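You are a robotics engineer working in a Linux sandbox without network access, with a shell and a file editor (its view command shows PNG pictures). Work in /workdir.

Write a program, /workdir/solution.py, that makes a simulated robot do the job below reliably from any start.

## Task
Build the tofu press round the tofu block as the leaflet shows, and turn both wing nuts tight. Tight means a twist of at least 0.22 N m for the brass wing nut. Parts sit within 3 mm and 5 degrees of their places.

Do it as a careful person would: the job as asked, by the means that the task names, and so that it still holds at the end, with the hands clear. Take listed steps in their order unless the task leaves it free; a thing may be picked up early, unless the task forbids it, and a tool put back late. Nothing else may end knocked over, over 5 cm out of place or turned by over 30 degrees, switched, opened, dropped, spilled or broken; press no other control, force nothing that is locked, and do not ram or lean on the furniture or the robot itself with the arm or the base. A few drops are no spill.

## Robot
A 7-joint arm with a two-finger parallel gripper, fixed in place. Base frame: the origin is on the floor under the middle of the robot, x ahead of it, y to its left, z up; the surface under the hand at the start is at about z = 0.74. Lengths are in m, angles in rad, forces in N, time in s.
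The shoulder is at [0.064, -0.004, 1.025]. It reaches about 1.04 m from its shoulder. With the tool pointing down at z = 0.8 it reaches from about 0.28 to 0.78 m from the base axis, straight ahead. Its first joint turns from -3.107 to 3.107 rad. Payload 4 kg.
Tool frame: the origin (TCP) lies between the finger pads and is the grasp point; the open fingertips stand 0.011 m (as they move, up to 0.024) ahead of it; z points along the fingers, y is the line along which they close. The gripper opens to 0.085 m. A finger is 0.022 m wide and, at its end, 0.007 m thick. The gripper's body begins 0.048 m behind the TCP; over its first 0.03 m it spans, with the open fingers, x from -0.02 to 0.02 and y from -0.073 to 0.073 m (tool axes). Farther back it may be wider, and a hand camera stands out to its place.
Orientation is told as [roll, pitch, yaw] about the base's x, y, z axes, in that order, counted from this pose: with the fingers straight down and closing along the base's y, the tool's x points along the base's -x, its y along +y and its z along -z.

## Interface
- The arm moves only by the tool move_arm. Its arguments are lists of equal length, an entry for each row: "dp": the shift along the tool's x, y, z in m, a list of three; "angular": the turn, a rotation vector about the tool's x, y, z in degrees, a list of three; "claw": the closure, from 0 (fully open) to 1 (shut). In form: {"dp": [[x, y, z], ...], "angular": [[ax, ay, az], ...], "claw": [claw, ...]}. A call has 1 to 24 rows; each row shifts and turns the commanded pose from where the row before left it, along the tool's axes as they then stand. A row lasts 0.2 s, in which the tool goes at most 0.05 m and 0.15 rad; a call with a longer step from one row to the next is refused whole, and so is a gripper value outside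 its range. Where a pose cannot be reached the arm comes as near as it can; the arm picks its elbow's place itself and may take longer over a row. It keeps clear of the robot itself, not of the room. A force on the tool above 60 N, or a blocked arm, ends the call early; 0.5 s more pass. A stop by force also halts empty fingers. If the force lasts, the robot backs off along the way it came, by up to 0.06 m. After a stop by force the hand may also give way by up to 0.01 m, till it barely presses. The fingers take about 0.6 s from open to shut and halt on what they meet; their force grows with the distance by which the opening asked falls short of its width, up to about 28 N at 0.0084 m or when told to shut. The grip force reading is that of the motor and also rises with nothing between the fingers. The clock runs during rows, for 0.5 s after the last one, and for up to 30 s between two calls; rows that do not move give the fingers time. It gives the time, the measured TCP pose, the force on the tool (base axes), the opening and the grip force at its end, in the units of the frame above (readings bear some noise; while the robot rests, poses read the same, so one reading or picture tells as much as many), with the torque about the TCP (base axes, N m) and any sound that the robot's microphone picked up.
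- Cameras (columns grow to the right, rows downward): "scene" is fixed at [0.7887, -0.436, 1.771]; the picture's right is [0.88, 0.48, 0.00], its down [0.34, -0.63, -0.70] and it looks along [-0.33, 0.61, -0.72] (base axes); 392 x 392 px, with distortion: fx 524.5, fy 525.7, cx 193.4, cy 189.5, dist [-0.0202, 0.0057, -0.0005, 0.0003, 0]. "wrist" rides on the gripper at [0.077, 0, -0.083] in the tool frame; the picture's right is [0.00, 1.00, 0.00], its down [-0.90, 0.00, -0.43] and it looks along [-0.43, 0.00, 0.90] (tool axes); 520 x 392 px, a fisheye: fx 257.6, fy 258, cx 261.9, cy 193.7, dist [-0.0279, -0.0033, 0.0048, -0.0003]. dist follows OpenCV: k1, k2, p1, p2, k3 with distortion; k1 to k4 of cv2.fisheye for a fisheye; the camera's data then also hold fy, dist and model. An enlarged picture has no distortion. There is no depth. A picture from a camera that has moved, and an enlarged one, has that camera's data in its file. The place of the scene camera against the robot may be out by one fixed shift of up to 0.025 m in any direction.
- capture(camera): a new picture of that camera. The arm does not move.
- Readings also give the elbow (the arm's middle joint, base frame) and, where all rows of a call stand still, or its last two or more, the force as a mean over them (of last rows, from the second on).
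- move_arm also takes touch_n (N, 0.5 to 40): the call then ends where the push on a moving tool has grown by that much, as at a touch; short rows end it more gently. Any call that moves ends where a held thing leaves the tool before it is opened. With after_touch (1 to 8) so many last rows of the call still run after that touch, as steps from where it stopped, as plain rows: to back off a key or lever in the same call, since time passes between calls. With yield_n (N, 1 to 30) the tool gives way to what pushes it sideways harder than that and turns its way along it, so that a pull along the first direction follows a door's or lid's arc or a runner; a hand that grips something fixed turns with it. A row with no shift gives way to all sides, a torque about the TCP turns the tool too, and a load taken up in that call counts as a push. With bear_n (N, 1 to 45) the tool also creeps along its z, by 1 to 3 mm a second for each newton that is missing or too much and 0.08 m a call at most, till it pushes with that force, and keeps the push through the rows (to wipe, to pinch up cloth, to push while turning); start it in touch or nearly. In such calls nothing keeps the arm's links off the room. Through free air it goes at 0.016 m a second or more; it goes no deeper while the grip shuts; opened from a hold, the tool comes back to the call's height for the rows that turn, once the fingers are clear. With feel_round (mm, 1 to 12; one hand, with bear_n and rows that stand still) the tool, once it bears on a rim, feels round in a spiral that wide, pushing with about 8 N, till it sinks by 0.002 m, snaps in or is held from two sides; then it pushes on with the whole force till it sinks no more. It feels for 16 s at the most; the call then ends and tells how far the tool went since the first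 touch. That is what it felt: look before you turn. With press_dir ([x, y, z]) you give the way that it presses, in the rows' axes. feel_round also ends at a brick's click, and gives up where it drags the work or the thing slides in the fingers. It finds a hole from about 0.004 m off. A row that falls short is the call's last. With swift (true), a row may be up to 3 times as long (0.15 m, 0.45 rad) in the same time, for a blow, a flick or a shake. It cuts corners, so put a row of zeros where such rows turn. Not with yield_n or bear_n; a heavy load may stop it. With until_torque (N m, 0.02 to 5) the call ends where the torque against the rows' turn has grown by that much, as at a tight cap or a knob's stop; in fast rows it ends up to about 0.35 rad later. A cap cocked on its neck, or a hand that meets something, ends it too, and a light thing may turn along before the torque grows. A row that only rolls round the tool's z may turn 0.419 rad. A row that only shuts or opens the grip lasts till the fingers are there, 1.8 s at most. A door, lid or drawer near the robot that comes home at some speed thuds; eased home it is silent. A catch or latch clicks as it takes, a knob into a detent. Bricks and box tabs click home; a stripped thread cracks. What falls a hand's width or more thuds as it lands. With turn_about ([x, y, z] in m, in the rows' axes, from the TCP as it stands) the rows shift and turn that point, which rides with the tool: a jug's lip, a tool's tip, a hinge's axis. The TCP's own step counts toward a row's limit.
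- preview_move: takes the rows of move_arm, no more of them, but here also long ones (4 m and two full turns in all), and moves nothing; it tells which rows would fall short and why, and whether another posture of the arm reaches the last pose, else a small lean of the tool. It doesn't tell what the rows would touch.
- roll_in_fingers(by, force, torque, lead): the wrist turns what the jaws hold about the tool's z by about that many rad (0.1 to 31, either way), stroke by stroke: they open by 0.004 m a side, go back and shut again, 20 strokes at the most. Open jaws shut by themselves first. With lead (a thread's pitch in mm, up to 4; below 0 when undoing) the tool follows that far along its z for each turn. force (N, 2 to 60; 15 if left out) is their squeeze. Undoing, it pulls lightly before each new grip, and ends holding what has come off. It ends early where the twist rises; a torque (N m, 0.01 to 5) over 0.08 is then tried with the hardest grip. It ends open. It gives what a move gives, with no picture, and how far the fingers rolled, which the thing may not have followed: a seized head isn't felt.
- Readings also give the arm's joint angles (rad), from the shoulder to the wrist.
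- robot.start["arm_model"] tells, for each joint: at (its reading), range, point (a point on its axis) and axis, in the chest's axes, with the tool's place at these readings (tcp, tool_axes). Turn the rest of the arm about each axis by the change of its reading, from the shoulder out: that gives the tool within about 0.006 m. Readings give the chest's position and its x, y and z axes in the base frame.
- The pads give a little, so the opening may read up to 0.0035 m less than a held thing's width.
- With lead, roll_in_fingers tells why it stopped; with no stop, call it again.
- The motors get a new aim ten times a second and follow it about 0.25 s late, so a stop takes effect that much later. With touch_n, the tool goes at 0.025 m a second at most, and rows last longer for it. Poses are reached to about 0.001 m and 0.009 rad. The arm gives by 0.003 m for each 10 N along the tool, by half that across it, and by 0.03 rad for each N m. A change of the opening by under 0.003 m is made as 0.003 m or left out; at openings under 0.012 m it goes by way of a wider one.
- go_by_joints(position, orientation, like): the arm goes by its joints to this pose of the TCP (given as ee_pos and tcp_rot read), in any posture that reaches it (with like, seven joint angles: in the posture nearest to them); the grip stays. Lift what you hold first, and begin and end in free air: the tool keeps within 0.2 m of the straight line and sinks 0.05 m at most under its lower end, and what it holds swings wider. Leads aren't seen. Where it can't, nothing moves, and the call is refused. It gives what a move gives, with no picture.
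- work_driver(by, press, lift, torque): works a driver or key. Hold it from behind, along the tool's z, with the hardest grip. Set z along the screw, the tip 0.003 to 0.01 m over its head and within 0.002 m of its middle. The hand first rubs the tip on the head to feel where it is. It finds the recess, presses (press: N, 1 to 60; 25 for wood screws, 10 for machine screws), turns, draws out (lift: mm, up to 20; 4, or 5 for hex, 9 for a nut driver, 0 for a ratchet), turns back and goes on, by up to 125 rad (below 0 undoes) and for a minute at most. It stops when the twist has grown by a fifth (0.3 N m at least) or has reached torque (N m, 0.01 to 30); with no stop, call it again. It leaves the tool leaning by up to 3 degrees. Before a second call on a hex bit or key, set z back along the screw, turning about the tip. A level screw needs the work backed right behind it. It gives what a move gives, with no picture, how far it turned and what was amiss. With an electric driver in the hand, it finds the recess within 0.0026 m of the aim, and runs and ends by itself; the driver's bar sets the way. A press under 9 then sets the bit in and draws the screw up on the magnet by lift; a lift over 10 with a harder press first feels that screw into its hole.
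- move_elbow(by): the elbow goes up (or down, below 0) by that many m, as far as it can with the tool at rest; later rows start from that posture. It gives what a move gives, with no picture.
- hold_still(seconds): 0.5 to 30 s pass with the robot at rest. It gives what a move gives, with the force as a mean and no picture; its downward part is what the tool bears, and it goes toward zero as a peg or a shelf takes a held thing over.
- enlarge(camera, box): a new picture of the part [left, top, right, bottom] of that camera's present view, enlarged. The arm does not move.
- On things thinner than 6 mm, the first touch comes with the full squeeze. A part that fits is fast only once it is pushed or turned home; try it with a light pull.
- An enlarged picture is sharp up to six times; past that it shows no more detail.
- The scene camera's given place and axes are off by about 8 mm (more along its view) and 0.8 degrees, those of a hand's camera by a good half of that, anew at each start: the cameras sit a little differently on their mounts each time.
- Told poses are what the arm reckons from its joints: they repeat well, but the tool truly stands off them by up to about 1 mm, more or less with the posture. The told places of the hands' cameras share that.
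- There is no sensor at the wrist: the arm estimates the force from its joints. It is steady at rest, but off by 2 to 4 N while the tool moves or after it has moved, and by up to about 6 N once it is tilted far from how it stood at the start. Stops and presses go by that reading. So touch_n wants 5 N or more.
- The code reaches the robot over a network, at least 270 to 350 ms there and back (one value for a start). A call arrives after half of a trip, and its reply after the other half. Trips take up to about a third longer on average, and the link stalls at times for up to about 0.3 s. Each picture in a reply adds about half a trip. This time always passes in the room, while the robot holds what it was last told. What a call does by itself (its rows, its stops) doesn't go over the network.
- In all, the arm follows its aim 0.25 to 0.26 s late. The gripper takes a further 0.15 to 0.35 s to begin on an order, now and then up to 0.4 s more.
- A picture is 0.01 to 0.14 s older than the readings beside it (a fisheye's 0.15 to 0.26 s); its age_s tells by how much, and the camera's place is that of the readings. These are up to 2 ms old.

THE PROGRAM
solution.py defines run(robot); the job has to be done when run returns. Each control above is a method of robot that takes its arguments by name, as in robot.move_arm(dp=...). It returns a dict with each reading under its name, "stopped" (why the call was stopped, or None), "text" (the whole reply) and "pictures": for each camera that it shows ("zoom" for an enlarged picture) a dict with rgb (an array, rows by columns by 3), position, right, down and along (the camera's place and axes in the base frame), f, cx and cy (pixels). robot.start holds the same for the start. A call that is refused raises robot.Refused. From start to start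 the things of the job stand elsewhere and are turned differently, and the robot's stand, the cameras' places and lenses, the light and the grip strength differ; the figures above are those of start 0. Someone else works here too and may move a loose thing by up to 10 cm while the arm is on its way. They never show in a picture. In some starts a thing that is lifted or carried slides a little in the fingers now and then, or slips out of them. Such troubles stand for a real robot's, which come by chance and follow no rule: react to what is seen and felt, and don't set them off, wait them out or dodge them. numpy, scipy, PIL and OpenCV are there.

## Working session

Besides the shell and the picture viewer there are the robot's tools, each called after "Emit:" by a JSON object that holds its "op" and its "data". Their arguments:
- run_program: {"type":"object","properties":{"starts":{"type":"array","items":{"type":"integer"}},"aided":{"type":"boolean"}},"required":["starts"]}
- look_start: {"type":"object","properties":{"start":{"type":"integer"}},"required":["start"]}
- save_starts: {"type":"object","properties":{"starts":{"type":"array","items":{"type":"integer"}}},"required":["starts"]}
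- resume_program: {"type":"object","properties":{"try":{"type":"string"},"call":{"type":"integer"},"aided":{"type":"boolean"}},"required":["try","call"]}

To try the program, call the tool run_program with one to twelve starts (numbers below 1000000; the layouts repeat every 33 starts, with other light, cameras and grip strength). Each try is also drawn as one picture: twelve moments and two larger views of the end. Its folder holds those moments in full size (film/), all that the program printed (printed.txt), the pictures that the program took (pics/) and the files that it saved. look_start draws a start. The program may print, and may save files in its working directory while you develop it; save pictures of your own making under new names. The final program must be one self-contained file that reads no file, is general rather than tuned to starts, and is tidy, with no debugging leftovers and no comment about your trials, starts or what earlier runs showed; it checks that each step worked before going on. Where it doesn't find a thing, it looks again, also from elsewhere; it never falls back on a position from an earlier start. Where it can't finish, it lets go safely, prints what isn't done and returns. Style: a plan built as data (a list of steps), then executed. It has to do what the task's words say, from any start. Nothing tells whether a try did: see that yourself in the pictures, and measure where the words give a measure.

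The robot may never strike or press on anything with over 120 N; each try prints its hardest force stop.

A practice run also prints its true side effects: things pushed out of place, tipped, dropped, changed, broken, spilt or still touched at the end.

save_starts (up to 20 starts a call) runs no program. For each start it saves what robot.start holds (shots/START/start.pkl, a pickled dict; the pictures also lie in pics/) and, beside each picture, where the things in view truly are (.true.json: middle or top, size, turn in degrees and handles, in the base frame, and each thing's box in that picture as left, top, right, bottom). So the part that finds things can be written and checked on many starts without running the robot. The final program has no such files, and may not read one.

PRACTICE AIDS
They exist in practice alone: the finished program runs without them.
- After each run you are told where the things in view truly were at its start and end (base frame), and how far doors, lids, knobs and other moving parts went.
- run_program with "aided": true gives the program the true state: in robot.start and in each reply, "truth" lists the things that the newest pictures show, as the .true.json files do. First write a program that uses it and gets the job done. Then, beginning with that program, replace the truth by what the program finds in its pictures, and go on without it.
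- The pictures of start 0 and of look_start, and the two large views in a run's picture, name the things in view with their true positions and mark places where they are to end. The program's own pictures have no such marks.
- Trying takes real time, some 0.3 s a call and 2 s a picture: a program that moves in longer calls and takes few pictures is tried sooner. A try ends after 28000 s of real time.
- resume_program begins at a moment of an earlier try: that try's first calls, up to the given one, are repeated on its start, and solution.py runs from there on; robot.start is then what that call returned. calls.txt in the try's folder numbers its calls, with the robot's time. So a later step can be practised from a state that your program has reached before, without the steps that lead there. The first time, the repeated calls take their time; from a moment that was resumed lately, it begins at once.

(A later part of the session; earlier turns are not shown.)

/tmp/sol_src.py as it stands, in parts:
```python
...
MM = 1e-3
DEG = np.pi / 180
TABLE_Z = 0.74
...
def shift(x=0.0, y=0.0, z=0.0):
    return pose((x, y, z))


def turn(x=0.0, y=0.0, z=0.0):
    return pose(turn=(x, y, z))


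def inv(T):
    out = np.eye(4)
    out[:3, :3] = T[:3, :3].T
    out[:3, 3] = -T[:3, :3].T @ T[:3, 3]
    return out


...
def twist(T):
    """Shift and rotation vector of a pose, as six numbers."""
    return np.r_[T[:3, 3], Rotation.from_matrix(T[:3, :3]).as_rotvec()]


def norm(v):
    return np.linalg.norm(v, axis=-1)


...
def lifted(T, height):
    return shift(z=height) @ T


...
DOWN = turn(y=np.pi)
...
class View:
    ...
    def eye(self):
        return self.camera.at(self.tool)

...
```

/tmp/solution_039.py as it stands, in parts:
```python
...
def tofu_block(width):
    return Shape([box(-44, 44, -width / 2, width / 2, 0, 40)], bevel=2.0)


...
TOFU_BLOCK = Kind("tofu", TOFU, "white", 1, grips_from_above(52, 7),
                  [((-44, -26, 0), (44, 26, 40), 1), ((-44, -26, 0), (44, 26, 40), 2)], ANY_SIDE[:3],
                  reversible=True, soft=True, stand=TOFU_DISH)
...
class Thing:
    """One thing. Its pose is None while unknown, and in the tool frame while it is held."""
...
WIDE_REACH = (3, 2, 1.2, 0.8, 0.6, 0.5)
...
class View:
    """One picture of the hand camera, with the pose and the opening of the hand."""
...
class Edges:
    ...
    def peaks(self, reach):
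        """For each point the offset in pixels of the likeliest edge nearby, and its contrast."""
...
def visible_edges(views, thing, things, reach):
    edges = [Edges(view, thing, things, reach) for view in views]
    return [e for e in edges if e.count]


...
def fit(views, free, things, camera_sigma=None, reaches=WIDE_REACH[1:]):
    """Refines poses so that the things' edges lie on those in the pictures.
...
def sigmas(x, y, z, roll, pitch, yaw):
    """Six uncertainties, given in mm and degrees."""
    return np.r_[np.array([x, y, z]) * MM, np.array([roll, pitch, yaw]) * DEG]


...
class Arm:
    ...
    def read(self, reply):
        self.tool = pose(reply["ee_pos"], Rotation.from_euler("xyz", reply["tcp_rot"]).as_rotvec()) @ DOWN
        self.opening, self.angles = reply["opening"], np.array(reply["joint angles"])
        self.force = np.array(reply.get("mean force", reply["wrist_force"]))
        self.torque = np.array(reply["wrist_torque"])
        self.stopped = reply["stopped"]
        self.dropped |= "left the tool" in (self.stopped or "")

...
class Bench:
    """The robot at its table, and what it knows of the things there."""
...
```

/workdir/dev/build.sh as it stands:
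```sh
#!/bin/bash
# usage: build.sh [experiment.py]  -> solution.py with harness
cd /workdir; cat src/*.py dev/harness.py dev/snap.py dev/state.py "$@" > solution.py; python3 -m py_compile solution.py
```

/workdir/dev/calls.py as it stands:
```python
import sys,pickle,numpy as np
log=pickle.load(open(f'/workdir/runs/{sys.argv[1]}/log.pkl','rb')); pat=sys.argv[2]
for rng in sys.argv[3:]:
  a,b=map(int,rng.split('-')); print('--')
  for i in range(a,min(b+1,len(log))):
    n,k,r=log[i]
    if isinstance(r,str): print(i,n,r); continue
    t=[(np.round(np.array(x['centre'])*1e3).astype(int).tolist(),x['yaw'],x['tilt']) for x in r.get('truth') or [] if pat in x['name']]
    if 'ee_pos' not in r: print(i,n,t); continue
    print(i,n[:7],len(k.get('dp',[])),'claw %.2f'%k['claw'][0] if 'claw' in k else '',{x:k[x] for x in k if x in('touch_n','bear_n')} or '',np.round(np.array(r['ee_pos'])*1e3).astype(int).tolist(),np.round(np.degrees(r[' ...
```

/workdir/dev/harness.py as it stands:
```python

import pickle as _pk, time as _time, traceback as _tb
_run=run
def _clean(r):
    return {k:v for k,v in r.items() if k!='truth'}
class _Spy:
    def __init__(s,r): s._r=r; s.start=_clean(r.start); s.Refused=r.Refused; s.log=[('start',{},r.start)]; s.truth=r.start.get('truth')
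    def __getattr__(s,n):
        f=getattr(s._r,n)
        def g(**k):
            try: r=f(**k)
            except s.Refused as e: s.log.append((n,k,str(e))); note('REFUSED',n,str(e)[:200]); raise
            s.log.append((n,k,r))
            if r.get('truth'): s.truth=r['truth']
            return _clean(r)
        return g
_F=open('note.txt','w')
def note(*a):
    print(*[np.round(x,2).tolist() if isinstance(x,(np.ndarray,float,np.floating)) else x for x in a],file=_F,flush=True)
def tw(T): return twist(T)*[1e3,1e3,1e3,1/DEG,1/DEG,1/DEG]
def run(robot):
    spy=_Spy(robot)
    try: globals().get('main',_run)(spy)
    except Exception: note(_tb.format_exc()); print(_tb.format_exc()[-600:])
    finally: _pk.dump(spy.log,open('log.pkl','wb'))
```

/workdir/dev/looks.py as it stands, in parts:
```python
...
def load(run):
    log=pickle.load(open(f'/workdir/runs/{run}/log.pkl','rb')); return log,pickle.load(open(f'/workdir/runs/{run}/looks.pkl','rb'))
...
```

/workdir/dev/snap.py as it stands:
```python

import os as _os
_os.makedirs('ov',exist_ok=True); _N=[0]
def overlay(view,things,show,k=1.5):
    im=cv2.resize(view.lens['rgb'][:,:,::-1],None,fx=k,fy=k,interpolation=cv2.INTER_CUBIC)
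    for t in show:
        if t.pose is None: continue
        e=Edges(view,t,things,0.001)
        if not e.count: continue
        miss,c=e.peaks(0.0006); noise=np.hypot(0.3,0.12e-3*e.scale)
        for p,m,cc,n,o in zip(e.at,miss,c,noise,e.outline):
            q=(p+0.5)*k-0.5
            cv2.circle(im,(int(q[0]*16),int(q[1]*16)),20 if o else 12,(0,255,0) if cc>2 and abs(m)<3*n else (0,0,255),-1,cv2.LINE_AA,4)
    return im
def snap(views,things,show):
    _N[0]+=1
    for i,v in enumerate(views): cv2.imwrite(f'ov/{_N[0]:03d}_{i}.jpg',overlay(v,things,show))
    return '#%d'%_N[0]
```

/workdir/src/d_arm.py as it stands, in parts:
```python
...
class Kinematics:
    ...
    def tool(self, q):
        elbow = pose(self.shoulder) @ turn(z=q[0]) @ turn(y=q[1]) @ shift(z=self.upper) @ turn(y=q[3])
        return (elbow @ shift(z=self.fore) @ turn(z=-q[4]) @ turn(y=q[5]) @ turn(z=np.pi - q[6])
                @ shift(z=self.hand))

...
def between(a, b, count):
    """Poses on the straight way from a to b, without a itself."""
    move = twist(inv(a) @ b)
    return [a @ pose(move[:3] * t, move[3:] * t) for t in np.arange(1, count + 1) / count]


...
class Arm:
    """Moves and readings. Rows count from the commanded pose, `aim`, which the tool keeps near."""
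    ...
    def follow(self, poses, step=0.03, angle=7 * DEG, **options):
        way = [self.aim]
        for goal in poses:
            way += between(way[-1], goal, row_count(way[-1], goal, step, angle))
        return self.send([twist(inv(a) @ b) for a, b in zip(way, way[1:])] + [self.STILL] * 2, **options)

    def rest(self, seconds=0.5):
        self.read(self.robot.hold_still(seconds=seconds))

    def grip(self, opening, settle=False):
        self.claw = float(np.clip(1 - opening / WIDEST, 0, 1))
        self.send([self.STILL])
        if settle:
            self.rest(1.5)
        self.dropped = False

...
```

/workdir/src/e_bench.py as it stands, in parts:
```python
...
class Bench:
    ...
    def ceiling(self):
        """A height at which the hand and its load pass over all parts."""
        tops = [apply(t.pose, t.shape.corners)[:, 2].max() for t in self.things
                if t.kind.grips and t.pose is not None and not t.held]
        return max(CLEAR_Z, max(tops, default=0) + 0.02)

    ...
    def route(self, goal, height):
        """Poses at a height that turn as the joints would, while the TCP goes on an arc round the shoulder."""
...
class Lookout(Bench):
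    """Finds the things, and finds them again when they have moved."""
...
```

View /workdir/runs/040_start26/pics/236_zoom.png

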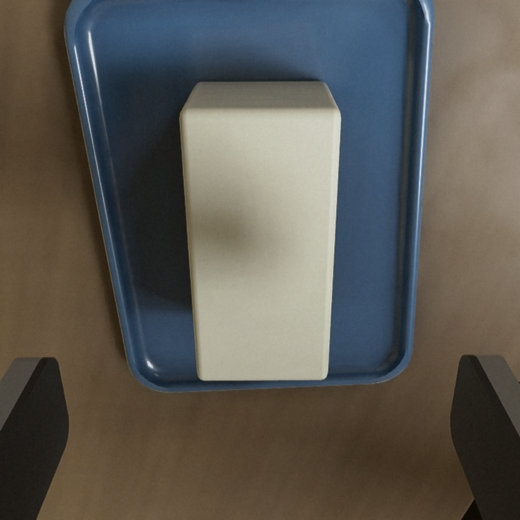

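```bash
cd /workdir; cat dev/t25.py | head -40; cat > dev/t41.py <<'E'
import pickle,sys,os,types,numpy as np,cv2
os.makedirs('/tmp/w',exist_ok=True); os.chdir('/tmp/w')
m=types.ModuleType('sol'); sys.modules['sol']=m
exec(compile(open('/tmp/solution_039.py').read(),'sol','exec'),m.__dict__)
globals().update({k:v for k,v in m.__dict__.items() if not k.startswith('__')})
log=pickle.load(open('/workdir/runs/039_start26/log.pkl','rb'))
looks=pickle.load(open('/workdir/runs/039_start26/looks.pkl','rb'))
log2=pickle.load(open('/workdir/runs/040_start26/log.pkl','rb'))
start=log[0][2]
class R: pass
R.start=start
b=Bench(R)
ims=[]
def width(pic,T,opening):
    v=View(pic,b.camera,opening); res=[]
    for w in np.arange(34,56,1.0):
        t=Thing(TOFU_BLOCK,T.copy()); t.shape=tofu_block(w)
        res.append((round(fit([v],{t:sigmas(3,3,0.3,0.3,0.3,2)},[t],reaches=WIDE_REACH)[t][0],2),w))
    ims.append(pic['rgb'][:,:,::-1])
    return [r[0] for r in res]
print(np.arange(34,56))
for L in looks:
    if L['name']=='measure' and L['thing']==2 and not L['before'][2][1]:
        b.camera.error=L['error']; T=L['after'][2]
        print(L['first'],width(log[L['first']][2]['pictures']['zoom'],T,L['opening']))
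print('squeezed',width(log2[-1][2]['pictures']['zoom'],T,0.08))
cv2.imwrite('/tmp/w/cmp.png',np.hstack([cv2.resize(i,(420,420)) for i in ims]))
E
python3 dev/t41.py
```

```text
"""offline: plan from a saved state"""
import sys; sys.path.insert(0,'/workdir/dev')
from data import *
import time
def bench(path):
    st=pickle.load(open(path,'rb'))
    b=Builder(types.SimpleNamespace(start=st['start']),[step.seat for step in PLAN if isinstance(step,Fit)])
    b.camera.error,b.rim,b.tint,b.spots=st['error'],st['rim'],st['tint'],st['spots'].astype(float)
    for t,(T,s,tight) in zip(b.things,st['things']): t.pose,t.seat,t.tight=T,next((x for x in b.seats if x.name==s),None),tight
    return b
def lean(T): return round(float(np.degrees(np.arctan2(T[2,0],-T[2,2])))),round(float(np.degrees(np.arcsin(T[2,1]))))
if __name__=='__main__':
  for n in (558,594,697,826,978,1008):
    b=bench(f'/workdir/runs/032_start6/st/{n}.pkl')
    for part in b.loose(WING_NUT):
        t0=time.time(); m=Planner(b,part).first_move([b.bed.pose@p for p in FIRST_NUT.places],.012)
        print(n,part.pose[:3,3]*1e3,'up',part.pose[2,:3],m and (round(m.cost,1),m.final,m.room,lean(part.pose@m.approach),lean(m.to@m.grip.tool),m.to[:3,3]*1e3,m.to[2,:3]),round(time.time()-t0,1))
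        if m:
            b.arm.tool=lifted(part.pose@m.approach,.035); b.arm.opening=.046; T=part.pose; part.pose=inv(m.approach); part.held=True; b.load=part
            g=lifted(m.to@m.grip.tool,.03); h=b.carrying_height(g); w=np.array(b.route(g,h)); q=b.kin.joints(w)
            print('     h',round((h-TABLE_Z)*1e3),len(w),'min inside',inside(b.rim,w[:,:3,3]).min().round(3),'nan',np.isnan(q[:,0]).sum(),'max dq',np.nanmax(abs(np.diff(q,axis=0)),0))
            part.pose=T; part.held=False; b.load=None
[34 35 36 37 38 39 40 41 42 43 44 45 46 47 48 49 50 51 52 53 54 55]
105 [np.float64(0.23), np.float64(0.23), np.float64(0.23), np.float64(0.24), np.float64(0.24), np.float64(0.24), np.float64(0.25), np.float64(0.27), np.float64(0.28), np.float64(0.28), np.float64(0.65), np.float64(0.65), np.float64(0.65), np.float64(0.65), np.float64(0.66), np.float64(0.71), np.float64(0.79), np.float64(0.87), np.float64(1.0), np.float64(0.81), np.float64(0.39), np.float64(0.63)]
139 [np.float64(0.24), np.float64(0.24), np.float64(0.24), np.float64(0.26), np.float64(0.27), np.float64(0.26), np.float64(0.26), np.float64(0.27), np.float64(0.28), np.float64(0.28), np.float64(0.65), np.float64(0.66), np.float64(0.65), np.float64(0.65), np.float64(0.66), np.float64(0.55), np.float64(0.76), np.float64(0.87), np.float64(1.0), np.float64(0.68), np.float64(0.32), np.float64(0.65)]
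squeezed [np.float64(0.65), np.float64(0.66), np.float64(0.66), np.float64(0.66), np.float64(0.67), np.float64(0.67), np.float64(0.64), np.float64(0.97), np.float64(0.86), np.float64(0.96), np.float64(0.65), np.float64(0.66), np.float64(0.63), np.float64(0.6), np.float64(0.6), np.float64(0.6), np.float64(0.58), np.float64(0.28), np.float64(0.29), np.float64(0.28), np.float64(0.28), np.float64(0.28)]
```

View /tmp/w/cmp.png

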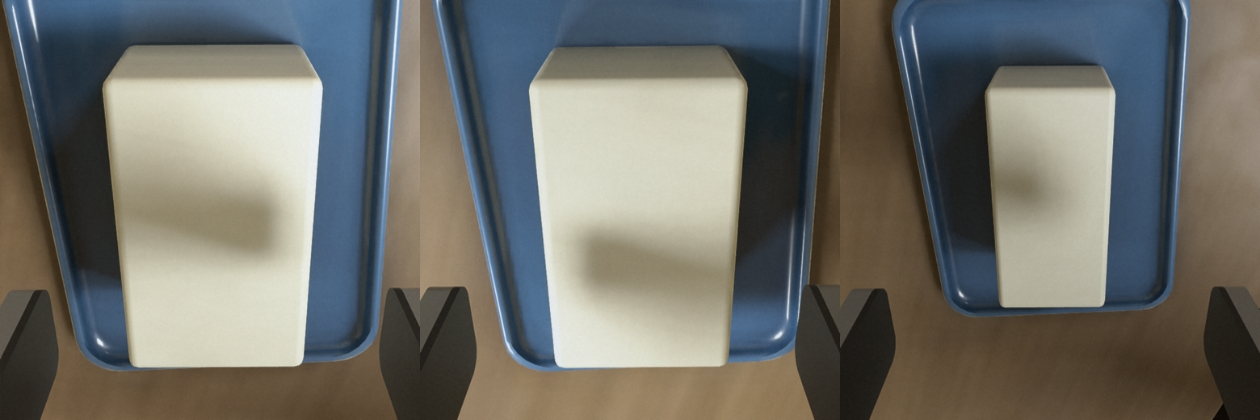

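```bash
cd /workdir; cat > /tmp/x.py <<'E'

def main(robot):
    arm=Arm(robot); home=arm.tool
    def where():
        robot.enlarge(camera='wrist',box=[160,100,360,300])
        t=[x for x in robot.truth if 'tofu block' in x['name']][0]
        return np.round((np.array(t['centre'])-arm.tool[:3,3])*1e3,1).tolist(),t['tilt']
    for mm in (48.5,49,49.5,50,50.5,51):
        arm.grip(mm*MM); arm.rest(1.5); f0=arm.force[2]
        o=arm.opening*1e3; gf=robot.log[-1][2]['gripper_force']; a=where()
        arm.follow([lifted(home,0.02)],step=0.012); arm.rest(1.0); f1=arm.force[2]; b=where()
        arm.follow([shift(0.02,0,0.02)@home,shift(-0.02,0,0.02)@home,shift(0.02,0,0.02)@home,lifted(home,0.055),lifted(home,0.02)],step=0.04); arm.rest(10); c=where()
        print(mm,'%.1f/%.1f'%(o,gf),a,b,c,round(f1-f0,2),arm.opening,arm.dropped)
        arm.follow([home],step=0.004,touch_n=6); arm.grip(58*MM); arm.follow([home]); arm.grip(54*MM); arm.rest(1.0)
    arm.grip(80*MM); arm.rest(1.0)
    arm.follow([lifted(arm.tool,0.08)])
E
dev/build.sh /tmp/x.py
```

```text
(no output)
```

Emit:
{"op": "resume_program", "data": {"try": "039_start26", "call": 109, "aided": true}}

```text
start 26: the program ran to its end; ended at 417 s after 87 calls; force stops 2, the hardest at 60 N; side effects: none; picture: runs/041_start26/film.png
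truly, at the start (base frame, m): steel press bed middle [0.544, 0.245, 0.805], turned 128.0 degrees; slatted drain board middle [0.636, -0.017, 0.747], turned -68.0 degrees; firm tofu block middle [0.344, -0.077, 0.765], turned -73.0 degrees; long side board middle [0.437, 0.514, 0.78], turned -85.0 degrees; long side board middle [0.487, 0.519, 0.78], turned -85.0 degrees; short end board middle [0.338, 0.506, 0.776], turned -85.0 degrees; short end board middle [0.387, 0.51, 0.776], turned -85.0 degrees; press lid middle [0.51, 0.026, 0.755], turned 149.0 degrees; dark cross bar middle [0.617, -0.157, 0.747], turned 178.0 degrees; brass wing nut middle [0.24, 0.548, 0.749], turned 75.0 degrees; brass wing nut middle [0.381, 0.225, 0.749], turned 168.0 degrees; board rack middle [0.412, 0.512, 0.749], turned -85.0 degrees
truly, at the end (base frame, m): steel press bed middle [0.544, 0.245, 0.805], turned 128.0 degrees; slatted drain board middle [0.544, 0.245, 0.765], turned -52.0 degrees; firm tofu block middle [0.344, -0.081, 0.765], turned -73.0 degrees; long side board middle [0.437, 0.514, 0.78], turned -85.0 degrees; long side board middle [0.487, 0.519, 0.78], turned -85.0 degrees; short end board middle [0.338, 0.506, 0.776], turned -85.0 degrees; short end board middle [0.387, 0.51, 0.776], turned -85.0 degrees; press lid middle [0.51, 0.026, 0.755], turned 149.0 degrees; dark cross bar middle [0.617, -0.157, 0.747], turned 178.0 degrees; brass wing nut middle [0.24, 0.548, 0.749], turned 75.0 degrees; brass wing nut middle [0.381, 0.225, 0.749], turned 168.0 degrees; blue tofu dish middle [0.344, -0.077, 0.745], turned -70.0 degrees
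48.5 49.1/1.7 ([0.7, 0.1, -7.7], 0) ([0.0, 0.2, -10.3], 0) ([0.1, 0.0, -21.5], 1) -3.22 0.0489 True
49 46.4/13.8 ([1.8, -2.2, -8.5], 0) ([0.9, -2.3, -15.4], 0) ([1.0, -2.5, -26.9], 0) -4.23 0.0491 True
49.5 50.0/1.0 ([1.2, -3.3, -7.7], 0) ([1.3, -2.6, -26.5], 0) ([0.6, -2.6, -27.5], 0) -1.82 0.05 True
50 50.5/0.8 ([1.1, -2.5, -8.0], 0) ([1.0, -3.0, -27.2], 0) ([0.5, -0.4, -34.1], 0) -2.81 0.0521 False
50.5 50.5/0.4 ([0.9, -1.1, -4.7], 0) ([0.6, -1.5, -27.1], 0) ([2.7, -0.7, -39.1], 0) -3.0 0.0505 False
51 51.3/0.6 ([1.4, -2.4, -7.4], 0) ([1.3, -2.0, -27.1], 0) ([1.1, -3.6, -38.3], 0) -1.97 0.0508 False
```

```bash
cd /workdir; cat > dev/t41.py <<'E'
import pickle,sys,os,types,glob,numpy as np,cv2
os.makedirs('/tmp/w',exist_ok=True); os.chdir('/tmp/w')
m=types.ModuleType('sol'); sys.modules['sol']=m
exec(compile(open('/tmp/solution_039.py').read(),'sol','exec'),m.__dict__)
globals().update({k:v for k,v in m.__dict__.items() if not k.startswith('__')})
W=np.arange(47,54.1,0.5); S={w:tofu_block(w) for w in W}
for run in sys.argv[1:]:
    log=pickle.load(open(f'/workdir/runs/{run}/log.pkl','rb')); looks=pickle.load(open(f'/workdir/runs/{run}/looks.pkl','rb'))
    b=Bench(types.SimpleNamespace(start=log[0][2]))
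    def width(pics,T,opening):
        vs=[View(p,b.camera,opening) for p in pics]; res=[]
        for w in W:
            t=Thing(TOFU_BLOCK,T.copy()); t.shape=S[w]
            fit(vs,{t:sigmas(3,3,0.1,0.1,0.1,2)},[t],reaches=WIDE_REACH)
            cost=0
            for e in visible_edges(vs,t,[t],3*MM):
                miss,c=e.peaks(2*MM); cost+=(np.minimum(abs(miss/e.scale)/MM,1.5)**2*e.outline).sum()
            res.append(cost)
        return float(W[np.argmin(res)])
    out=[]
    for L in looks:
        if L['name']=='measure' and L['thing']==2 and not L['before'][2][1] and L['after'][2] is not None:
            b.camera.error=L['error']
            out.append((L['first'],width([log[i][2]['pictures']['zoom'] for i in range(L['first'],L['last'])],L['after'][2],L['opening'])))
    print(run,out)
E
python3 dev/t41.py 036_start12 038_start19 038_start21 039_start18 039_start26 039_start27 039_start28 038_start17; for r in 035_start9 036_start11 036_start12 036_start5 038_start17 038_start19 039_start18 039_start28; do echo "$r: $(grep -c 'slipped' runs/$r/note.txt) slips; $(grep TROUBLE runs/$r/note.txt | grep tofu | tr '\n' ';')"; done
```

```text
036_start12 [(114, 52.0), (148, 52.0), (177, 51.5), (181, 51.0)]
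038_start19 [(172, 51.5), (211, 52.0), (248, 52.0), (280, 52.0)]
038_start21 [(111, 52.0), (142, 52.0)]
039_start18 [(114, 51.5), (156, 51.5)]
039_start26 [(105, 52.0), (139, 52.0)]
039_start27 [(112, 52.0), (146, 51.5)]
039_start28 [(105, 52.0), (142, 51.0)]
038_start17 [(106, 52.0), (146, 52.0), (198, 52.0)]
035_start9: 1 slips; TROUBLE the tofu slipped out of the fingers 276;
036_start11: 3 slips; TROUBLE the tofu slipped out of the fingers 233;
036_start12: 4 slips; TROUBLE the tofu slipped out of the fingers 119;TROUBLE the tofu is not between the fingers 153;
036_start5: 3 slips; TROUBLE the tofu slipped out of the fingers 116;
038_start17: 1 slips; TROUBLE the tofu slipped out of the fingers 111;
038_start19: 2 slips; TROUBLE the tofu slipped out of the fingers 178;TROUBLE the tofu slipped out of the fingers 217;TROUBLE the tofu is not between the fingers 254;
039_start18: 5 slips; TROUBLE the tofu slipped out of the fingers 127;
039_start28: 1 slips; TROUBLE the tofu slipped out of the fingers 114;
```

```bash
cd /workdir; cat > dev/t42.py <<'E'
import pickle,glob,sys,numpy as np
for f in sorted(glob.glob('/workdir/runs/03[5-9]_start*/log.pkl')):
    log=pickle.load(open(f,'rb'))
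    prev=0
    for i,(n,k,r) in enumerate(log):
        if n=='move_arm' and not isinstance(r,str):
            c=k['claw'][0]
            if abs(c-0.449)<0.002 and abs(prev-c)>0.01:
                seq=[];ee=None;z0=r['ee_pos'][2]
                for j in range(i,min(i+40,len(log))):
                    nn,kk,rr=log[j]
                    if isinstance(rr,str): continue
                    if j>i and nn=='move_arm' and abs(kk['claw'][0]-c)>0.01: break
                    if 'ee_pos' in rr and nn not in('enlarge','capture'): ee=np.array(rr['ee_pos']); op=rr['opening']; st=rr['stopped']
                    t=[x for x in rr.get('truth') or [] if 'tofu block' in x['name']]
                    if t and nn!='enlarge':
                        s='%d:%.0f'%(round((ee[2]-z0)*1e3),(t[0]['centre'][2]-ee[2])*1e3)+('!' if st and 'left' in st else '')
                        if not seq or seq[-1]!=s: seq.append(s)
                print(f.split('/')[-2],i,'%.1f'%(op*1e3),' '.join(seq))
            prev=c
E
python3 dev/t42.py
```

```text
035_start10 138 47.3 0:-8 55:-8 152:-8 71:-8 35:-9 35:-8 29:-8
035_start8 155 46.4 0:-7 54:-7 152:-8 150:-7 151:-7 71:-11 39:-10 39:-11 31:-11
035_start9 274 48.4 0:-6! 22:-25!
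035_start9 306 47.3 0:-8 55:-8 151:-8 152:-8 151:-9 151:-7 71:-8 37:-8 37:-9 29:-8
036_start11 231 47.5 0:-9 17:-11!
036_start11 268 47.5 0:-7 55:-7 151:-7 71:-7 36:-6 28:-7
036_start12 117 47.5 0:-7 7:-7!
036_start12 151 41.3 0:-7
036_start12 184 47.5 0:-5 59:-5 153:-6 151:-6 71:-6 36:-7 37:-6 30:-7
036_start13 201 47.5 0:-8! 55:-8 151:-7 70:-7 35:-7 28:-7
036_start14 114 47.6 0:-7! 55:-7 151:-7 71:-7 36:-7 29:-7
036_start15 199 46.8 0:-7 55:-8 151:-7 70:-8 36:-7 28:-7
036_start5 114 48.0 0:-8 54:-10!
036_start5 153 47.6 0:-8 55:-8 151:-8 150:-8 70:-8 36:-7 36:-8 29:-8
038_start16 114 45.9 0:-7
038_start16 145 47.5 0:-7 54:-7 151:-7 70:-8 36:-7 29:-7
038_start17 109 46.7 0:-8! 35:-43!
038_start17 149 47.2 0:-6! 56:-7 155:-7 154:-7 73:-7 39:-7 31:-7
038_start17 201 47.2 0:-6! 57:-7 124:-6 44:-6 8:-7 9:-6 2:-6
038_start18 117 47.7 0:-6! 54:-5 151:-5 151:-6 151:-5 70:-6 35:-6 28:-6
038_start19 176 47.6 0:-8 33:-41!
038_start19 215 56.3 0:-7 35:-42!
038_start19 252 43.5 0:-7
038_start19 284 48.1 0:-8 56:-8 151:-8 71:-9 36:-8 29:-9
038_start20 114 45.9 0:-7
038_start20 151 47.7 0:-7 55:-8 151:-7 70:-8 36:-7 36:-8 29:-7
038_start21 114 44.4 0:-7
038_start21 145 48.1 0:-7 56:-7 151:-7 71:-7 37:-10 38:-10 31:-9
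039_start18 120 45.1 0:-8 55:-8 151:-8 150:-15!
039_start18 162 46.4 0:-7 55:-8 156:-7 75:-7 41:-7 41:-8 34:-7
039_start22 141 47.2 0:-8 55:-8 151:-7 151:-9 151:-7 151:-8 71:-7 36:-8 29:-7
039_start23 111 46.4 0:-7 55:-7 151:-7 150:-7 151:-7 70:-8 37:-7 36:-7 29:-7
039_start24 114 47.2 0:-8 55:-8 152:-8 150:-8 71:-7 36:-7 36:-8 28:-8
039_start25 141 46.4 0:-8 55:-8 152:-8 151:-8 152:-8 70:-8 37:-9 37:-8 29:-8
039_start26 110 42.4 0:-8 0:-7
039_start26 144 48.1 0:-7 55:-8 153:-8 151:-13 152:-12 70:-12 41:-12 34:-12
039_start27 117 42.0 0:-6! 1:-7
039_start27 151 47.2 0:-6! 0:-6 56:-6 152:-6 70:-6 36:-6 29:-6
039_start28 111 47.3 0:-7 -1:-6 7:-6!
039_start28 148 47.6 0:-7 55:-7 152:-7 151:-8 151:-7 71:-7 35:-7 35:-8 28:-7
```

```bash
cd /workdir; grep -E "STEP|TROUBLE|  down|measure|seated| move |confirm (long|short|lid)|found" runs/039_start18/note.txt | sed -n '14,110p' | cut -c1-125
```

```text
  found dish 1.61 [363.51, -228.35, 740.05, -0.51, 0.52, 80.92]
STEP fitting the drain board 54
 move drain board True 1.54 9.0 [444.98, -62.88, 740.17, 0.01, -0.24, 14.75] [449.78, 104.84, 758.03, -0.12, 0.01, 100.93] [1
  measure #2 drain board 0.83 [-0.1, 0.15, -0.14, 0.0, -0.03, 0.03]
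  measure #3 drain board 0.87 [-0.11, -0.01, 0.1, -0.02, -0.02, -0.06]
  measure #4 drain board 0.97 [0.33, -0.04, -0.22, -0.0, -0.0, -0.08]
  down 0.0 [-0.77, -0.37, 4.13, 0.03, 0.15, 0.23] [0.34, -0.75, 2.06]
  seated drain board 0.08 [0.77, 0.77, 0.77, 0.77] [0.57, -0.34, 18.27, -0.02, -0.03, 0.11]
  confirm short board 0.92 [-0.38, -0.18, 0.14, -0.01, 0.01, 0.26]
STEP fitting the tofu 107
 move tofu True 0.19 9.0 [359.72, -232.01, 746.09, -0.02, 0.06, 76.58] [449.59, 104.89, 771.64, -0.02, -0.11, -79.12] [-0.0, 
  measure #9 tofu 0.9 [0.62, 0.99, -0.78, 0.0, -0.11, 0.83]
  measure #10 tofu 0.99 [0.24, 0.2, -1.11, 0.05, -0.1, 0.02]
TROUBLE the tofu slipped out of the fingers 127
  found tofu 1.82 [446.41, -62.88, 740.11, 0.18, 0.4, -173.09]
  seated drain board 0.13 [0.9, 0.87, 0.64, 0.78] [0.64, -0.37, 18.02, 0.03, -0.02, 0.04]
STEP fitting the tofu 150
 move tofu True 0.15 9.0 [446.42, -62.87, 740.12, 0.19, 0.43, -173.09] [449.52, 104.75, 771.62, -0.03, -0.14, -79.07] [-0.0, 
  measure #12 tofu 0.94 [-0.27, -0.23, -0.81, 0.06, 0.28, 0.12]
  measure #13 tofu 0.94 [0.59, 0.03, -0.23, 0.18, -0.85, -0.11]
  measure #14 tofu 0.9 [-0.1, 0.02, -0.04, 0.02, 0.07, 0.05]
  down 0.0 [-0.4, 0.41, 1.06, 0.04, 0.96, 0.06] [1.6, 1.04, 0.4]
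  seated tofu 0.07 [0.82, 0.82, 0.82, 0.83] [0.34, -0.58, 31.04, 0.77, -1.16, -179.96]
  confirm short board 0.94 [-0.12, 0.08, 0.12, -0.01, 0.01, 0.03]
STEP fitting the first long board 211
 move long board True 0.26 9.0 [585.41, 315.68, 746.28, 0.36, -0.25, -87.55] [414.33, 98.02, 753.81, -0.01, -0.1, -79.15] [-9
  measure #20 long board 0.69 [-1.58, 0.52, -0.13, -0.11, -0.0, 0.09]
  measure #21 long board 0.66 [-0.04, -0.16, -6.86, -0.13, 0.8, -0.15]
  measure #22 long board 0.64 [0.01, 0.01, -0.01, 0.0, 0.01, -0.05]
  measure #24 long board 0.68 [1.41, 0.05, -1.06, 0.02, -0.75, -0.04]
  down 0.0 [0.16, 0.36, 7.31, 0.05, -0.05, 0.08] [-0.6, 0.67, 1.05]
  seated tofu 0.08 [0.85, 0.87, 0.87, 0.87] [0.05, -0.02, 31.16, 0.34, 0.34, -179.99]
  found long board 0.88 [243.99, 228.91, 810.7, -64.43, 112.56, 96.51]
  seated long board 0.08 [0.25, 0.26, 0.31, 0.3] [0.48, 44.24, 7.9, 0.08, -11.23, 179.42]
  confirm short board 0.92 [0.3, -0.17, 0.1, -0.02, 0.01, -0.06]
STEP finding all parts 267
  found long board 0.72 [528.23, -288.59, 739.19, -0.27, -0.51, 120.16]
TROUBLE the long board cannot be found 312
  found long board 0.68 [501.71, -316.36, 806.27, 155.31, -89.18, -1.01]
  found long board 0.67 [226.29, 305.24, 812.0, 67.82, 70.25, -67.82]
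STEP finding all parts 381
  found long board 0.66 [533.82, -298.38, 738.47, 0.43, -0.28, -59.82]
TROUBLE the long board cannot be found 428
  found long board 0.66 [498.19, -310.97, 806.64, 155.41, -89.4, -0.68]
  found long board 1.03 [676.89, 311.25, 746.16, -6.37, 5.57, -87.45]
  confirm lid 0.24 [-0.88, 1.71, 0.06, -0.03, 0.01, 0.13]
  confirm long board 0.9 [-0.07, -0.34, -0.55, -0.23, -0.1, -0.33]
  confirm short board 0.89 [0.22, 0.09, -0.46, -0.05, 0.01, -0.61]
  confirm short board 0.41 [0.69, -1.82, -0.32, -0.03, -0.03, 0.48]
  found lid 0.82 [697.24, 327.35, 757.4, -1.17, 0.67, -87.19]
  found long board 1.67 [685.78, 312.89, 745.3, 0.11, -0.04, -87.47]
  found short board 1.24 [685.13, 330.7, 812.16, 124.0, 130.25, -0.39]
STEP finding all parts 497
  found lid 1.54 [517.22, -307.78, 740.38, 0.04, 0.08, 120.16]
  confirm lid 0.85 [0.0, -0.01, 0.03, 0.01, 0.0, -0.01]
STEP fitting the first long board 542
 move long board True 0.34 9.0 [636.19, 310.73, 745.64, 0.34, -0.22, -87.5] [414.35, 98.03, 754.08, -0.02, -0.09, -79.06] [-9
  measure #36 long board 0.96 [-0.39, 0.12, -0.05, -0.15, -0.09, -0.02]
  measure #37 long board 0.99 [-0.17, -0.08, 0.04, -0.23, -0.24, 0.07]
  measure #38 long board 0.97 [-2.22, -0.07, 0.88, -0.14, 1.91, -0.01]
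  measure #41 long board 0.07 [4.65, -0.15, 21.36, -0.0, -6.79, -0.01]
TROUBLE the long board is not where it was 565
  found long board 1.86 [628.34, 127.79, 739.37, -0.15, -0.01, 13.77]
  seated tofu 0.06 [0.87, 0.93, 0.93, 0.93] [0.12, -1.02, 30.67, -0.12, -2.04, -179.96]
  confirm long board 0.96 [-0.49, 0.04, 0.04, -0.04, 0.04, 0.29]
  confirm short board 0.84 [-0.31, -0.14, -0.08, -0.03, -0.0, 0.2]
  found long board 1.86 [628.34, 127.79, 739.37, 0.01, -0.22, -166.23]
  seated tofu 0.06 [0.71, 0.7, 0.7, 0.7] [0.12, 0.06, 31.83, 0.02, 0.01, 179.98]
  confirm long board 0.81 [-0.11, 0.04, 0.29, -0.02, 0.01, -0.12]
STEP fitting the first long board 623
 move long board True 0.2 9.0 [628.46, 127.78, 739.66, 0.03, -0.19, -166.35] [414.49, 97.78, 754.08, 0.01, -0.18, -79.02] [-9
  measure #44 long board 0.96 [-0.05, 0.17, -0.03, -0.11, 0.0, 0.04]
  measure #45 long board 0.98 [-0.36, 0.05, 0.01, -0.25, -0.25, 0.04]
  measure #46 long board 0.93 [-2.14, -0.14, 0.61, -0.08, 1.77, -0.09]
  measure #49 long board 0.06 [1.73, 0.06, -5.96, -0.01, 4.46, 0.02]
TROUBLE the long board is not where it was 651
  found long board 1.97 [618.22, 128.45, 739.8, -0.11, 0.1, 41.5]
  seated tofu 0.06 [0.84, 0.91, 0.91, 0.91] [0.32, -0.79, 30.83, -0.55, 1.88, 179.65]
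  confirm long board 0.96 [0.08, -0.07, 0.06, -0.06, 0.04, 0.05]
  confirm short board 0.83 [0.06, 0.1, 0.02, -0.03, -0.0, -0.05]
  found long board 1.93 [618.22, 128.45, 739.8, -0.11, 0.1, 41.5]
  seated tofu 0.06 [0.66, 0.75, 0.75, 0.75] [-0.0, -0.18, 30.87, -0.59, -1.01, -179.95]
  confirm long board 0.93 [-0.08, 0.2, 0.1, 0.02, 0.01, -0.09]
STEP fitting the first long board 711
 move long board True 0.2 9.0 [618.04, 128.54, 739.9, -0.09, 0.12, 41.41] [414.35, 97.91, 754.06, -0.14, -0.0, 100.95] [9.0, 
  measure #52 long board 0.96 [0.29, -0.47, -0.16, -0.04, -0.04, -0.0]
  measure #53 long board 0.98 [0.1, -0.12, -0.33, 0.11, 0.17, -0.02]
  measure #54 long board 0.93 [2.28, 0.05, 1.1, 0.08, -1.87, -0.05]
  measure #57 long board 0.07 [21.48, 0.02, 9.32, 0.05, -13.79, 0.01]
TROUBLE the long board is not where it was 736
  found long board 1.84 [629.19, 131.1, 739.22, 0.07, -0.11, -168.83]
  seated tofu 0.06 [0.89, 0.94, 0.95, 0.95] [0.87, -0.72, 31.08, -0.58, 2.19, 179.72]
  confirm long board 0.95 [-0.05, -0.03, 0.19, -0.04, 0.03, 0.05]
  confirm short board 0.81 [0.11, -0.01, 0.04, -0.04, -0.0, -0.05]
  found long board 1.8 [629.19, 131.1, 739.22, 0.07, -0.11, -168.83]
  seated tofu 0.06 [0.72, 0.72, 0.72, 0.72] [0.1, 0.12, 31.7, 0.22, 0.07, 179.94]
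  confirm long board 0.87 [-0.39, -0.1, 0.24, -0.02, 0.01, -0.1]
```

```bash
cd /workdir; python3 dev/calls.py 039_start22 zzz 0-40 | cut -c1-200 | grep -v -E "capture|enlarge"; python3 - <<'E'
import pickle
log=pickle.load(open('/workdir/runs/039_start22/log.pkl','rb'))
for i in range(0,36):
    r=log[i][2]
    if not isinstance(r,str) and r.get('stopped'): print(i,r['joint angles'],r['stopped'][:250])
E
```

```text
--
0 start 0   [-4, 376, 1133] [0, 0, 0] op 0.0852 gf 0.2 F [0.0, 0.0, 0.0]   []
1 move_ar 1 claw 0.00  [-4, 376, 1133] [0, 0, 0] op 0.0852 gf 0.0 F [0.2, -0.1, -0.1]   []
2 move_ar 15 claw 0.00  [-7, 376, 1133] [0, 0, -3] op 0.0852 gf 0.0 F [0.0, 0.8, 1.0]   []
3 move_ar 15 claw 0.00  [-7, 376, 1133] [0, 0, -3] op 0.0852 gf 0.2 F [-1.0, 1.4, 1.6] stopped in row 1: the arm was blocked (arm near the robot's   []
4 move_ar 1 claw 0.00  [-7, 376, 1133] [0, 0, -3] op 0.0852 gf 0.1 F [-1.0, 1.5, 1.6]   []
5 move_ar 10 claw 0.00  [-27, 384, 1137] [-1, 2, 1] op 0.0852 gf 0.0 F [-0.3, 0.9, 0.2] stopped in row 4: the arm was blocked (arm near the robot's   []
6 move_ar 1 claw 0.00  [-26, 384, 1137] [-1, 2, 1] op 0.0852 gf 0.0 F [-0.7, 0.9, 0.3]   []
7 move_ar 15 claw 0.00  [-26, 384, 1137] [-1, 2, 1] op 0.0852 gf 0.1 F [-0.4, 1.1, 0.2] stopped in row 2: the arm was blocked (arm near the robot's   []
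8 move_ar 1 claw 0.00  [-26, 384, 1137] [-1, 2, 1] op 0.0852 gf 0.0 F [-0.4, 1.2, 0.2]   []
9 move_ar 9 claw 0.00  [-29, 384, 1138] [-1, 2, 1] op 0.0852 gf 0.1 F [-0.8, 0.9, 0.1] stopped in row 3: the arm was blocked (arm near the robot's   []
10 move_ar 1 claw 0.00  [-29, 384, 1138] [-1, 2, 1] op 0.0852 gf 0.2 F [-1.1, 1.0, 0.0]   []
11 move_ar 15 claw 0.00  [-29, 384, 1138] [-1, 2, 1] op 0.0852 gf 0.1 F [-1.1, 1.0, 0.0]   []
12 move_ar 15 claw 0.00  [-29, 384, 1138] [-1, 2, 1] op 0.0852 gf 0.0 F [-1.0, 1.0, 0.0]   []
13 move_ar 3 claw 0.00  [-29, 384, 1138] [-1, 2, 1] op 0.0852 gf 0.1 F [-1.0, 1.0, 0.0]   []
14 go_by_joints it found no way there; nothing moved
15 move_ar 24 claw 0.00  [-29, 384, 1138] [-1, 2, 1] op 0.0852 gf 0.1 F [-1.0, 1.0, 0.0]   []
16 move_ar 24 claw 0.00  [-29, 384, 1138] [-1, 2, 1] op 0.0852 gf 0.0 F [-1.0, 1.0, 0.0]   []
18 move_ar 15 claw 0.00  [-24, 402, 1143] [2, -3, -39] op 0.0852 gf 0.1 F [-0.9, 0.0, 0.4] stopped in row 9: the arm was blocked (arm near the robot's   []
19 move_ar 1 claw 0.00  [-24, 402, 1143] [2, -3, -39] op 0.0852 gf 0.0 F [-0.9, 0.0, 0.4]   []
20 move_ar 23 claw 0.00  [-187, 399, 1160] [0, 20, 32] op 0.0852 gf 0.0 F [-0.1, 1.9, -0.4]   []
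21 move_ar 3 claw 0.00  [-187, 399, 1160] [0, 20, 32] op 0.0852 gf 0.0 F [0.0, 1.9, -0.4]   []
22 go_by_joints it found no way there; nothing moved
23 move_ar 3 claw 0.00  [-187, 399, 1160] [0, 20, 32] op 0.0852 gf 0.1 F [0.0, 1.8, -0.4]   []
24 move_ar 3 claw 0.00  [-187, 399, 1160] [0, 20, 32] op 0.0852 gf 0.0 F [0.0, 1.9, -0.3]   []
26 move_ar 10 claw 0.00  [-3, 465, 1160] [0, 20, 8] op 0.0852 gf 0.1 F [-2.0, 1.2, 0.7]   []
27 move_ar 3 claw 0.00  [-3, 465, 1160] [0, 20, 8] op 0.0852 gf 0.0 F [-2.0, 1.2, 0.8]   []
28 go_by_j 0   [-3, 465, 1160] [0, 20, 8] op 0.0852 gf 0.0 F [-0.2, 1.3, -0.4]   []
29 move_ar 3 claw 0.00  [-3, 465, 1160] [0, 20, 8] op 0.0852 gf 0.0 F [-0.2, 1.4, -0.4]   []
31 move_ar 10 claw 0.00  [192, 451, 1160] [0, 20, -16] op 0.0852 gf 0.0 F [-0.1, 0.8, 1.1]   []
32 move_ar 3 claw 0.00  [192, 451, 1160] [0, 20, -16] op 0.0852 gf 0.1 F [0.0, 0.8, 1.1]   []
34 move_ar 10 claw 0.00  [364, 358, 1160] [0, 20, -40] op 0.0852 gf 0.1 F [-0.4, 0.8, -0.1]   []
35 move_ar 3 claw 0.00  [364, 358, 1160] [0, 20, -40] op 0.0852 gf 0.1 F [-0.4, 0.8, 0.0]   []
37 move_ar 10 claw 0.00  [483, 203, 1160] [0, 20, -64] op 0.0852 gf 0.0 F [0.0, 0.4, 0.0]   []
38 move_ar 3 claw 0.00  [483, 204, 1160] [0, 20, -64] op 0.0852 gf 0.1 F [-0.1, 0.5, -0.1]   []
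39 go_by_j 0   [483, 204, 1160] [0, 20, -64] op 0.0852 gf 0.0 F [0.5, 0.0, 0.5]   []
40 move_ar 3 claw 0.00  [483, 204, 1160] [0, 20, -64] op 0.0852 gf 0.1 F [0.6, 0.1, 0.5]   []
3 [1.749, 0.161, 0.0, 1.403, 0.005, 1.576, 1.347] stopped in row 1: the arm was blocked (arm near the robot's body); the commanded pose is now the measured one
5 [1.738, 0.195, -0.028, 1.349, -0.033, 1.604, 1.389] stopped in row 4: the arm was blocked (arm near the robot's body); the commanded pose is now the measured one
7 [1.738, 0.194, -0.028, 1.351, -0.033, 1.604, 1.389] stopped in row 2: the arm was blocked (arm near the robot's body); the commanded pose is now the measured one
9 [1.731, 0.197, -0.037, 1.344, -0.037, 1.607, 1.393] stopped in row 3: the arm was blocked (arm near the robot's body); the commanded pose is now the measured one
18 [1.635, 0.258, -0.251, 1.257, 0.119, 1.655, 0.592] stopped in row 9: the arm was blocked (arm near the robot's body); the commanded pose is now the measured one
```

```bash
cd /workdir; cat > dev/t43.py <<'E'
import pickle,glob,sys,numpy as np
from scipy.spatial.transform import Rotation as R
def P(s,t):
    T=np.eye(4); T[:3,:3]=R.from_rotvec(t).as_matrix(); T[:3,3]=s; return T
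D=P([0,0,0],[0,np.pi,0])
tool=lambda r:P(r['ee_pos'],R.from_euler('xyz',r['tcp_rot']).as_rotvec())@D
for f in sorted(sum([glob.glob(f'/workdir/runs/{p}/log.pkl') for p in sys.argv[1:]],[])):
    log=pickle.load(open(f,'rb')); T=tool(log[0][2]); out=[]
    for i,(n,k,r) in enumerate(log):
        if isinstance(r,str) or 'ee_pos' not in r or n in('capture','enlarge'): continue
        N=tool(r)
        if n=='move_arm' and not r['stopped'] and 'bear_n' not in k:
            A=T.copy()
            for d,a in zip(k['dp'],k['angular']): A=A@P(d,np.radians(a))
            E=np.linalg.inv(N)@A; d=np.linalg.norm(E[:3,3])*1e3; a=np.degrees(R.from_matrix(E[:3,:3]).magnitude())
            if d>6 or a>3: out.append('%d[%d]:%.0fmm/%.0f°z%d'%(i,len(k['dp']),d,a,N[2,3]*1e3))
        T=N
    print(f.split('/')[-2],' '.join(out))
E
python3 dev/t43.py '03[5-9]_start*'
```

```text
035_start10 
035_start8 
035_start9 
036_start11 826[19]:24mm/61°z819
036_start12 
036_start13 
036_start14 
036_start15 
036_start5 
037_start5 
038_start16 
038_start17 
038_start18 
038_start19 
038_start20 
038_start21 
039_start18 555[6]:11mm/1°z889 565[8]:10mm/0°z897 641[6]:11mm/0°z889 651[8]:10mm/0°z896 726[6]:11mm/0°z889 736[8]:9mm/0°z897 811[6]:10mm/0°z887 821[8]:9mm/0°z896 927[6]:12mm/0°z889 937[8]:10mm/0°z896 1013[6]:10mm/0°z889 1023[8]:10mm/0°z896 1099[6]:11mm/0°z889 1109[8]:9mm/0°z897 1187[6]:11mm/0°z888 1197[8]:10mm/0°z895 1275[6]:11mm/0°z889 1285[8]:10mm/1°z896 1402[6]:10mm/1°z889 1412[8]:10mm/0°z897 1491[6]:9mm/0°z888 1501[8]:10mm/0°z896 1579[6]:11mm/0°z889 1589[8]:10mm/0°z895 1666[6]:11mm/0°z890 1676[8]:9mm/0°z897 1752[6]:11mm/0°z889 1762[8]:10mm/0°z897 1837[6]:11mm/0°z889 1847[8]:9mm/0°z896
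039_start22 2[15]:90mm/73°z1132 11[15]:81mm/77°z1138 12[15]:80mm/75°z1138 15[24]:160mm/150°z1138 16[24]:160mm/150°z1138
039_start23 
039_start24 
039_start25 
039_start26 
039_start27 
039_start28 507[5]:6mm/0°z895
```

```bash
cd /workdir; cat > /tmp/x.py <<'E'

def main(robot):
    arm=Arm(robot); home=arm.tool
    def pv(name,poses,n=12):
        way=[home]
        for g in poses: way+=between(way[-1],g,n)
        rows=np.array([twist(inv(a)@b) for a,b in zip(way,way[1:])])
        r=robot.preview_move(dp=rows[:,:3].tolist(),angular=(rows[:,3:]/DEG).tolist(),claw=[0]*len(rows))
        print(name,'|',' '.join(r['text'].split())[:230])
    for nm,T in (('+x',shift(.15)),('-x',shift(-.15)),('+y',shift(0,.15)),('-y',shift(0,-.1)),('+z',shift(0,0,.1)),('-z',shift(0,0,-.15))): pv(nm,[T@home],24)
    for a in (90,-90): pv('roll%d'%a,[home@turn(z=a*DEG)],24)
    for nm,T in (('+x',shift(.15)),('+y',shift(0,.1)),('-z',shift(0,0,-.15)),('+x+y',shift(.1,.1))): pv(nm+' roll',[T@home,T@home@turn(z=150*DEG)])
    for nm,T in (('pitch+',turn(y=.3)),('pitch-',turn(y=-.3)),('tilt+',turn(x=.3)),('tilt-',turn(x=-.3))): pv(nm+' roll',[home@T,home@T@turn(z=150*DEG)])
E
dev/build.sh /tmp/x.py
```

```text
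(no output)
```

Emit:
{"op": "resume_program", "data": {"try": "039_start22", "call": 1, "aided": true}}

```text
start 22: the program ran to its end; ended at 8 s after 16 calls; force stops 0; side effects: none; picture: runs/042_start22/film.png
truly, at the start (base frame, m): steel press bed middle [0.331, 0.431, 0.805], turned 135.0 degrees; slatted drain board middle [0.585, 0.184, 0.747], turned -29.0 degrees; firm tofu block middle [0.391, 0.171, 0.765], turned -42.0 degrees; long side board middle [0.126, 0.547, 0.78], turned -27.0 degrees; long side board middle [0.149, 0.591, 0.78], turned -27.0 degrees; short end board middle [0.08, 0.458, 0.776], turned -27.0 degrees; short end board middle [0.103, 0.502, 0.776], turned -27.0 degrees; press lid middle [0.791, 0.208, 0.755], turned 111.0 degrees; dark cross bar middle [0.559, 0.372, 0.747], turned -43.0 degrees; brass wing nut middle [0.171, 0.349, 0.749], turned 151.0 degrees; brass wing nut middle [0.271, 0.25, 0.749], turned 133.0 degrees; board rack middle [0.115, 0.525, 0.749], turned -27.0 degrees
truly, at the end (base frame, m): steel press bed middle [0.331, 0.431, 0.805], turned 135.0 degrees; slatted drain board middle [0.585, 0.184, 0.747], turned -29.0 degrees; firm tofu block middle [0.391, 0.171, 0.765], turned -42.0 degrees; long side board middle [0.126, 0.547, 0.78], turned -27.0 degrees; long side board middle [0.149, 0.591, 0.78], turned -27.0 degrees; short end board middle [0.08, 0.458, 0.776], turned -27.0 degrees; short end board middle [0.103, 0.502, 0.776], turned -27.0 degrees; press lid middle [0.791, 0.208, 0.755], turned 111.0 degrees; dark cross bar middle [0.559, 0.372, 0.747], turned -43.0 degrees; brass wing nut middle [0.171, 0.349, 0.749], turned 151.0 degrees; brass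 wing nut middle [0.271, 0.25, 0.749], turned 133.0 degrees; board rack middle [0.115, 0.525, 0.749], turned -27.0 degrees
+x | every row is in reach
-x | would fall short: row 1, 2, 3, 4, 5, 6, 7, 8, 9, 10, 11, 12, 13, 14, 15, 16, 17, 18, 19, 20, 21, 22, 23, 24 (row 1: the arm would meet the robot's body; short by 0.004 m and 0.0 rad; another posture of the arm reaches the last pos
+y | every row is in reach
-y | every row is in reach
+z | would fall short: row 3, 4, 5, 6, 7, 8, 9, 10, 11, 12, 13, 14, 15, 16, 17, 18, 19, 20, 21, 22, 23, 24 (row 3: the arm would meet the robot's body; short by 0.004 m and 0.0 rad; another posture of the arm reaches the last pose)
-z | every row is in reach
roll90 | every row is in reach
roll-90 | every row is in reach
+x roll | every row is in reach
+y roll | would fall short: row 5 (row 5: the arm would meet the robot's body; short by 0.008 m and 0.0 rad; another posture of the arm reaches the last pose)
-z roll | every row is in reach
+x+y roll | every row is in reach
pitch+ roll | every row is in reach
pitch- roll | would fall short: row 3, 4, 5, 6, 7, 8, 9, 10, 11, 12, 13, 14, 15, 16, 17, 18, 19, 20, 21, 22, 23, 24 (row 3: the arm would meet the robot's body; short by 0.0 m and 0.07 rad; another posture of the arm reaches the last pose)
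tilt+ roll | every row is in reach
tilt- roll | every row is in reach
```

```bash
cd /workdir; cat > /tmp/x.py <<'E'

def main(robot):
    start=_pk.load(open('/workdir/runs/039_start22/st/'+sorted(_os.listdir('/workdir/runs/039_start22/st'))[0],'rb'))['start']
    now=robot.start; robot.start=start; b=Lookout(robot); robot.start=now; b.arm.rest(); b.arm.aim=b.arm.tool
    for k in range(5):
        goal=b.ahead @ turn(z=60*DEG) @ shift(0.47, 0, TABLE_Z + 0.42) @ turn(z=np.pi / 2) @ turn(y=20 * DEG) @ DOWN
        ok=b.arm.follow(b.route(goal,b.ceiling()),step=0.04)
        print(ok,b.arm.stopped,np.round(tw(inv(goal)@b.arm.tool)),b.arm.angles)
        if norm(tw(inv(goal)@b.arm.tool))<5: break
        r=robot.move_elbow(by=-0.01); b.arm.read(r); b.arm.aim=b.arm.tool; print(' elbow',r['elbow'],b.arm.angles,r['text'][-150:].replace('\n',' '))
E
dev/build.sh /tmp/x.py
```

```text
(no output)
```

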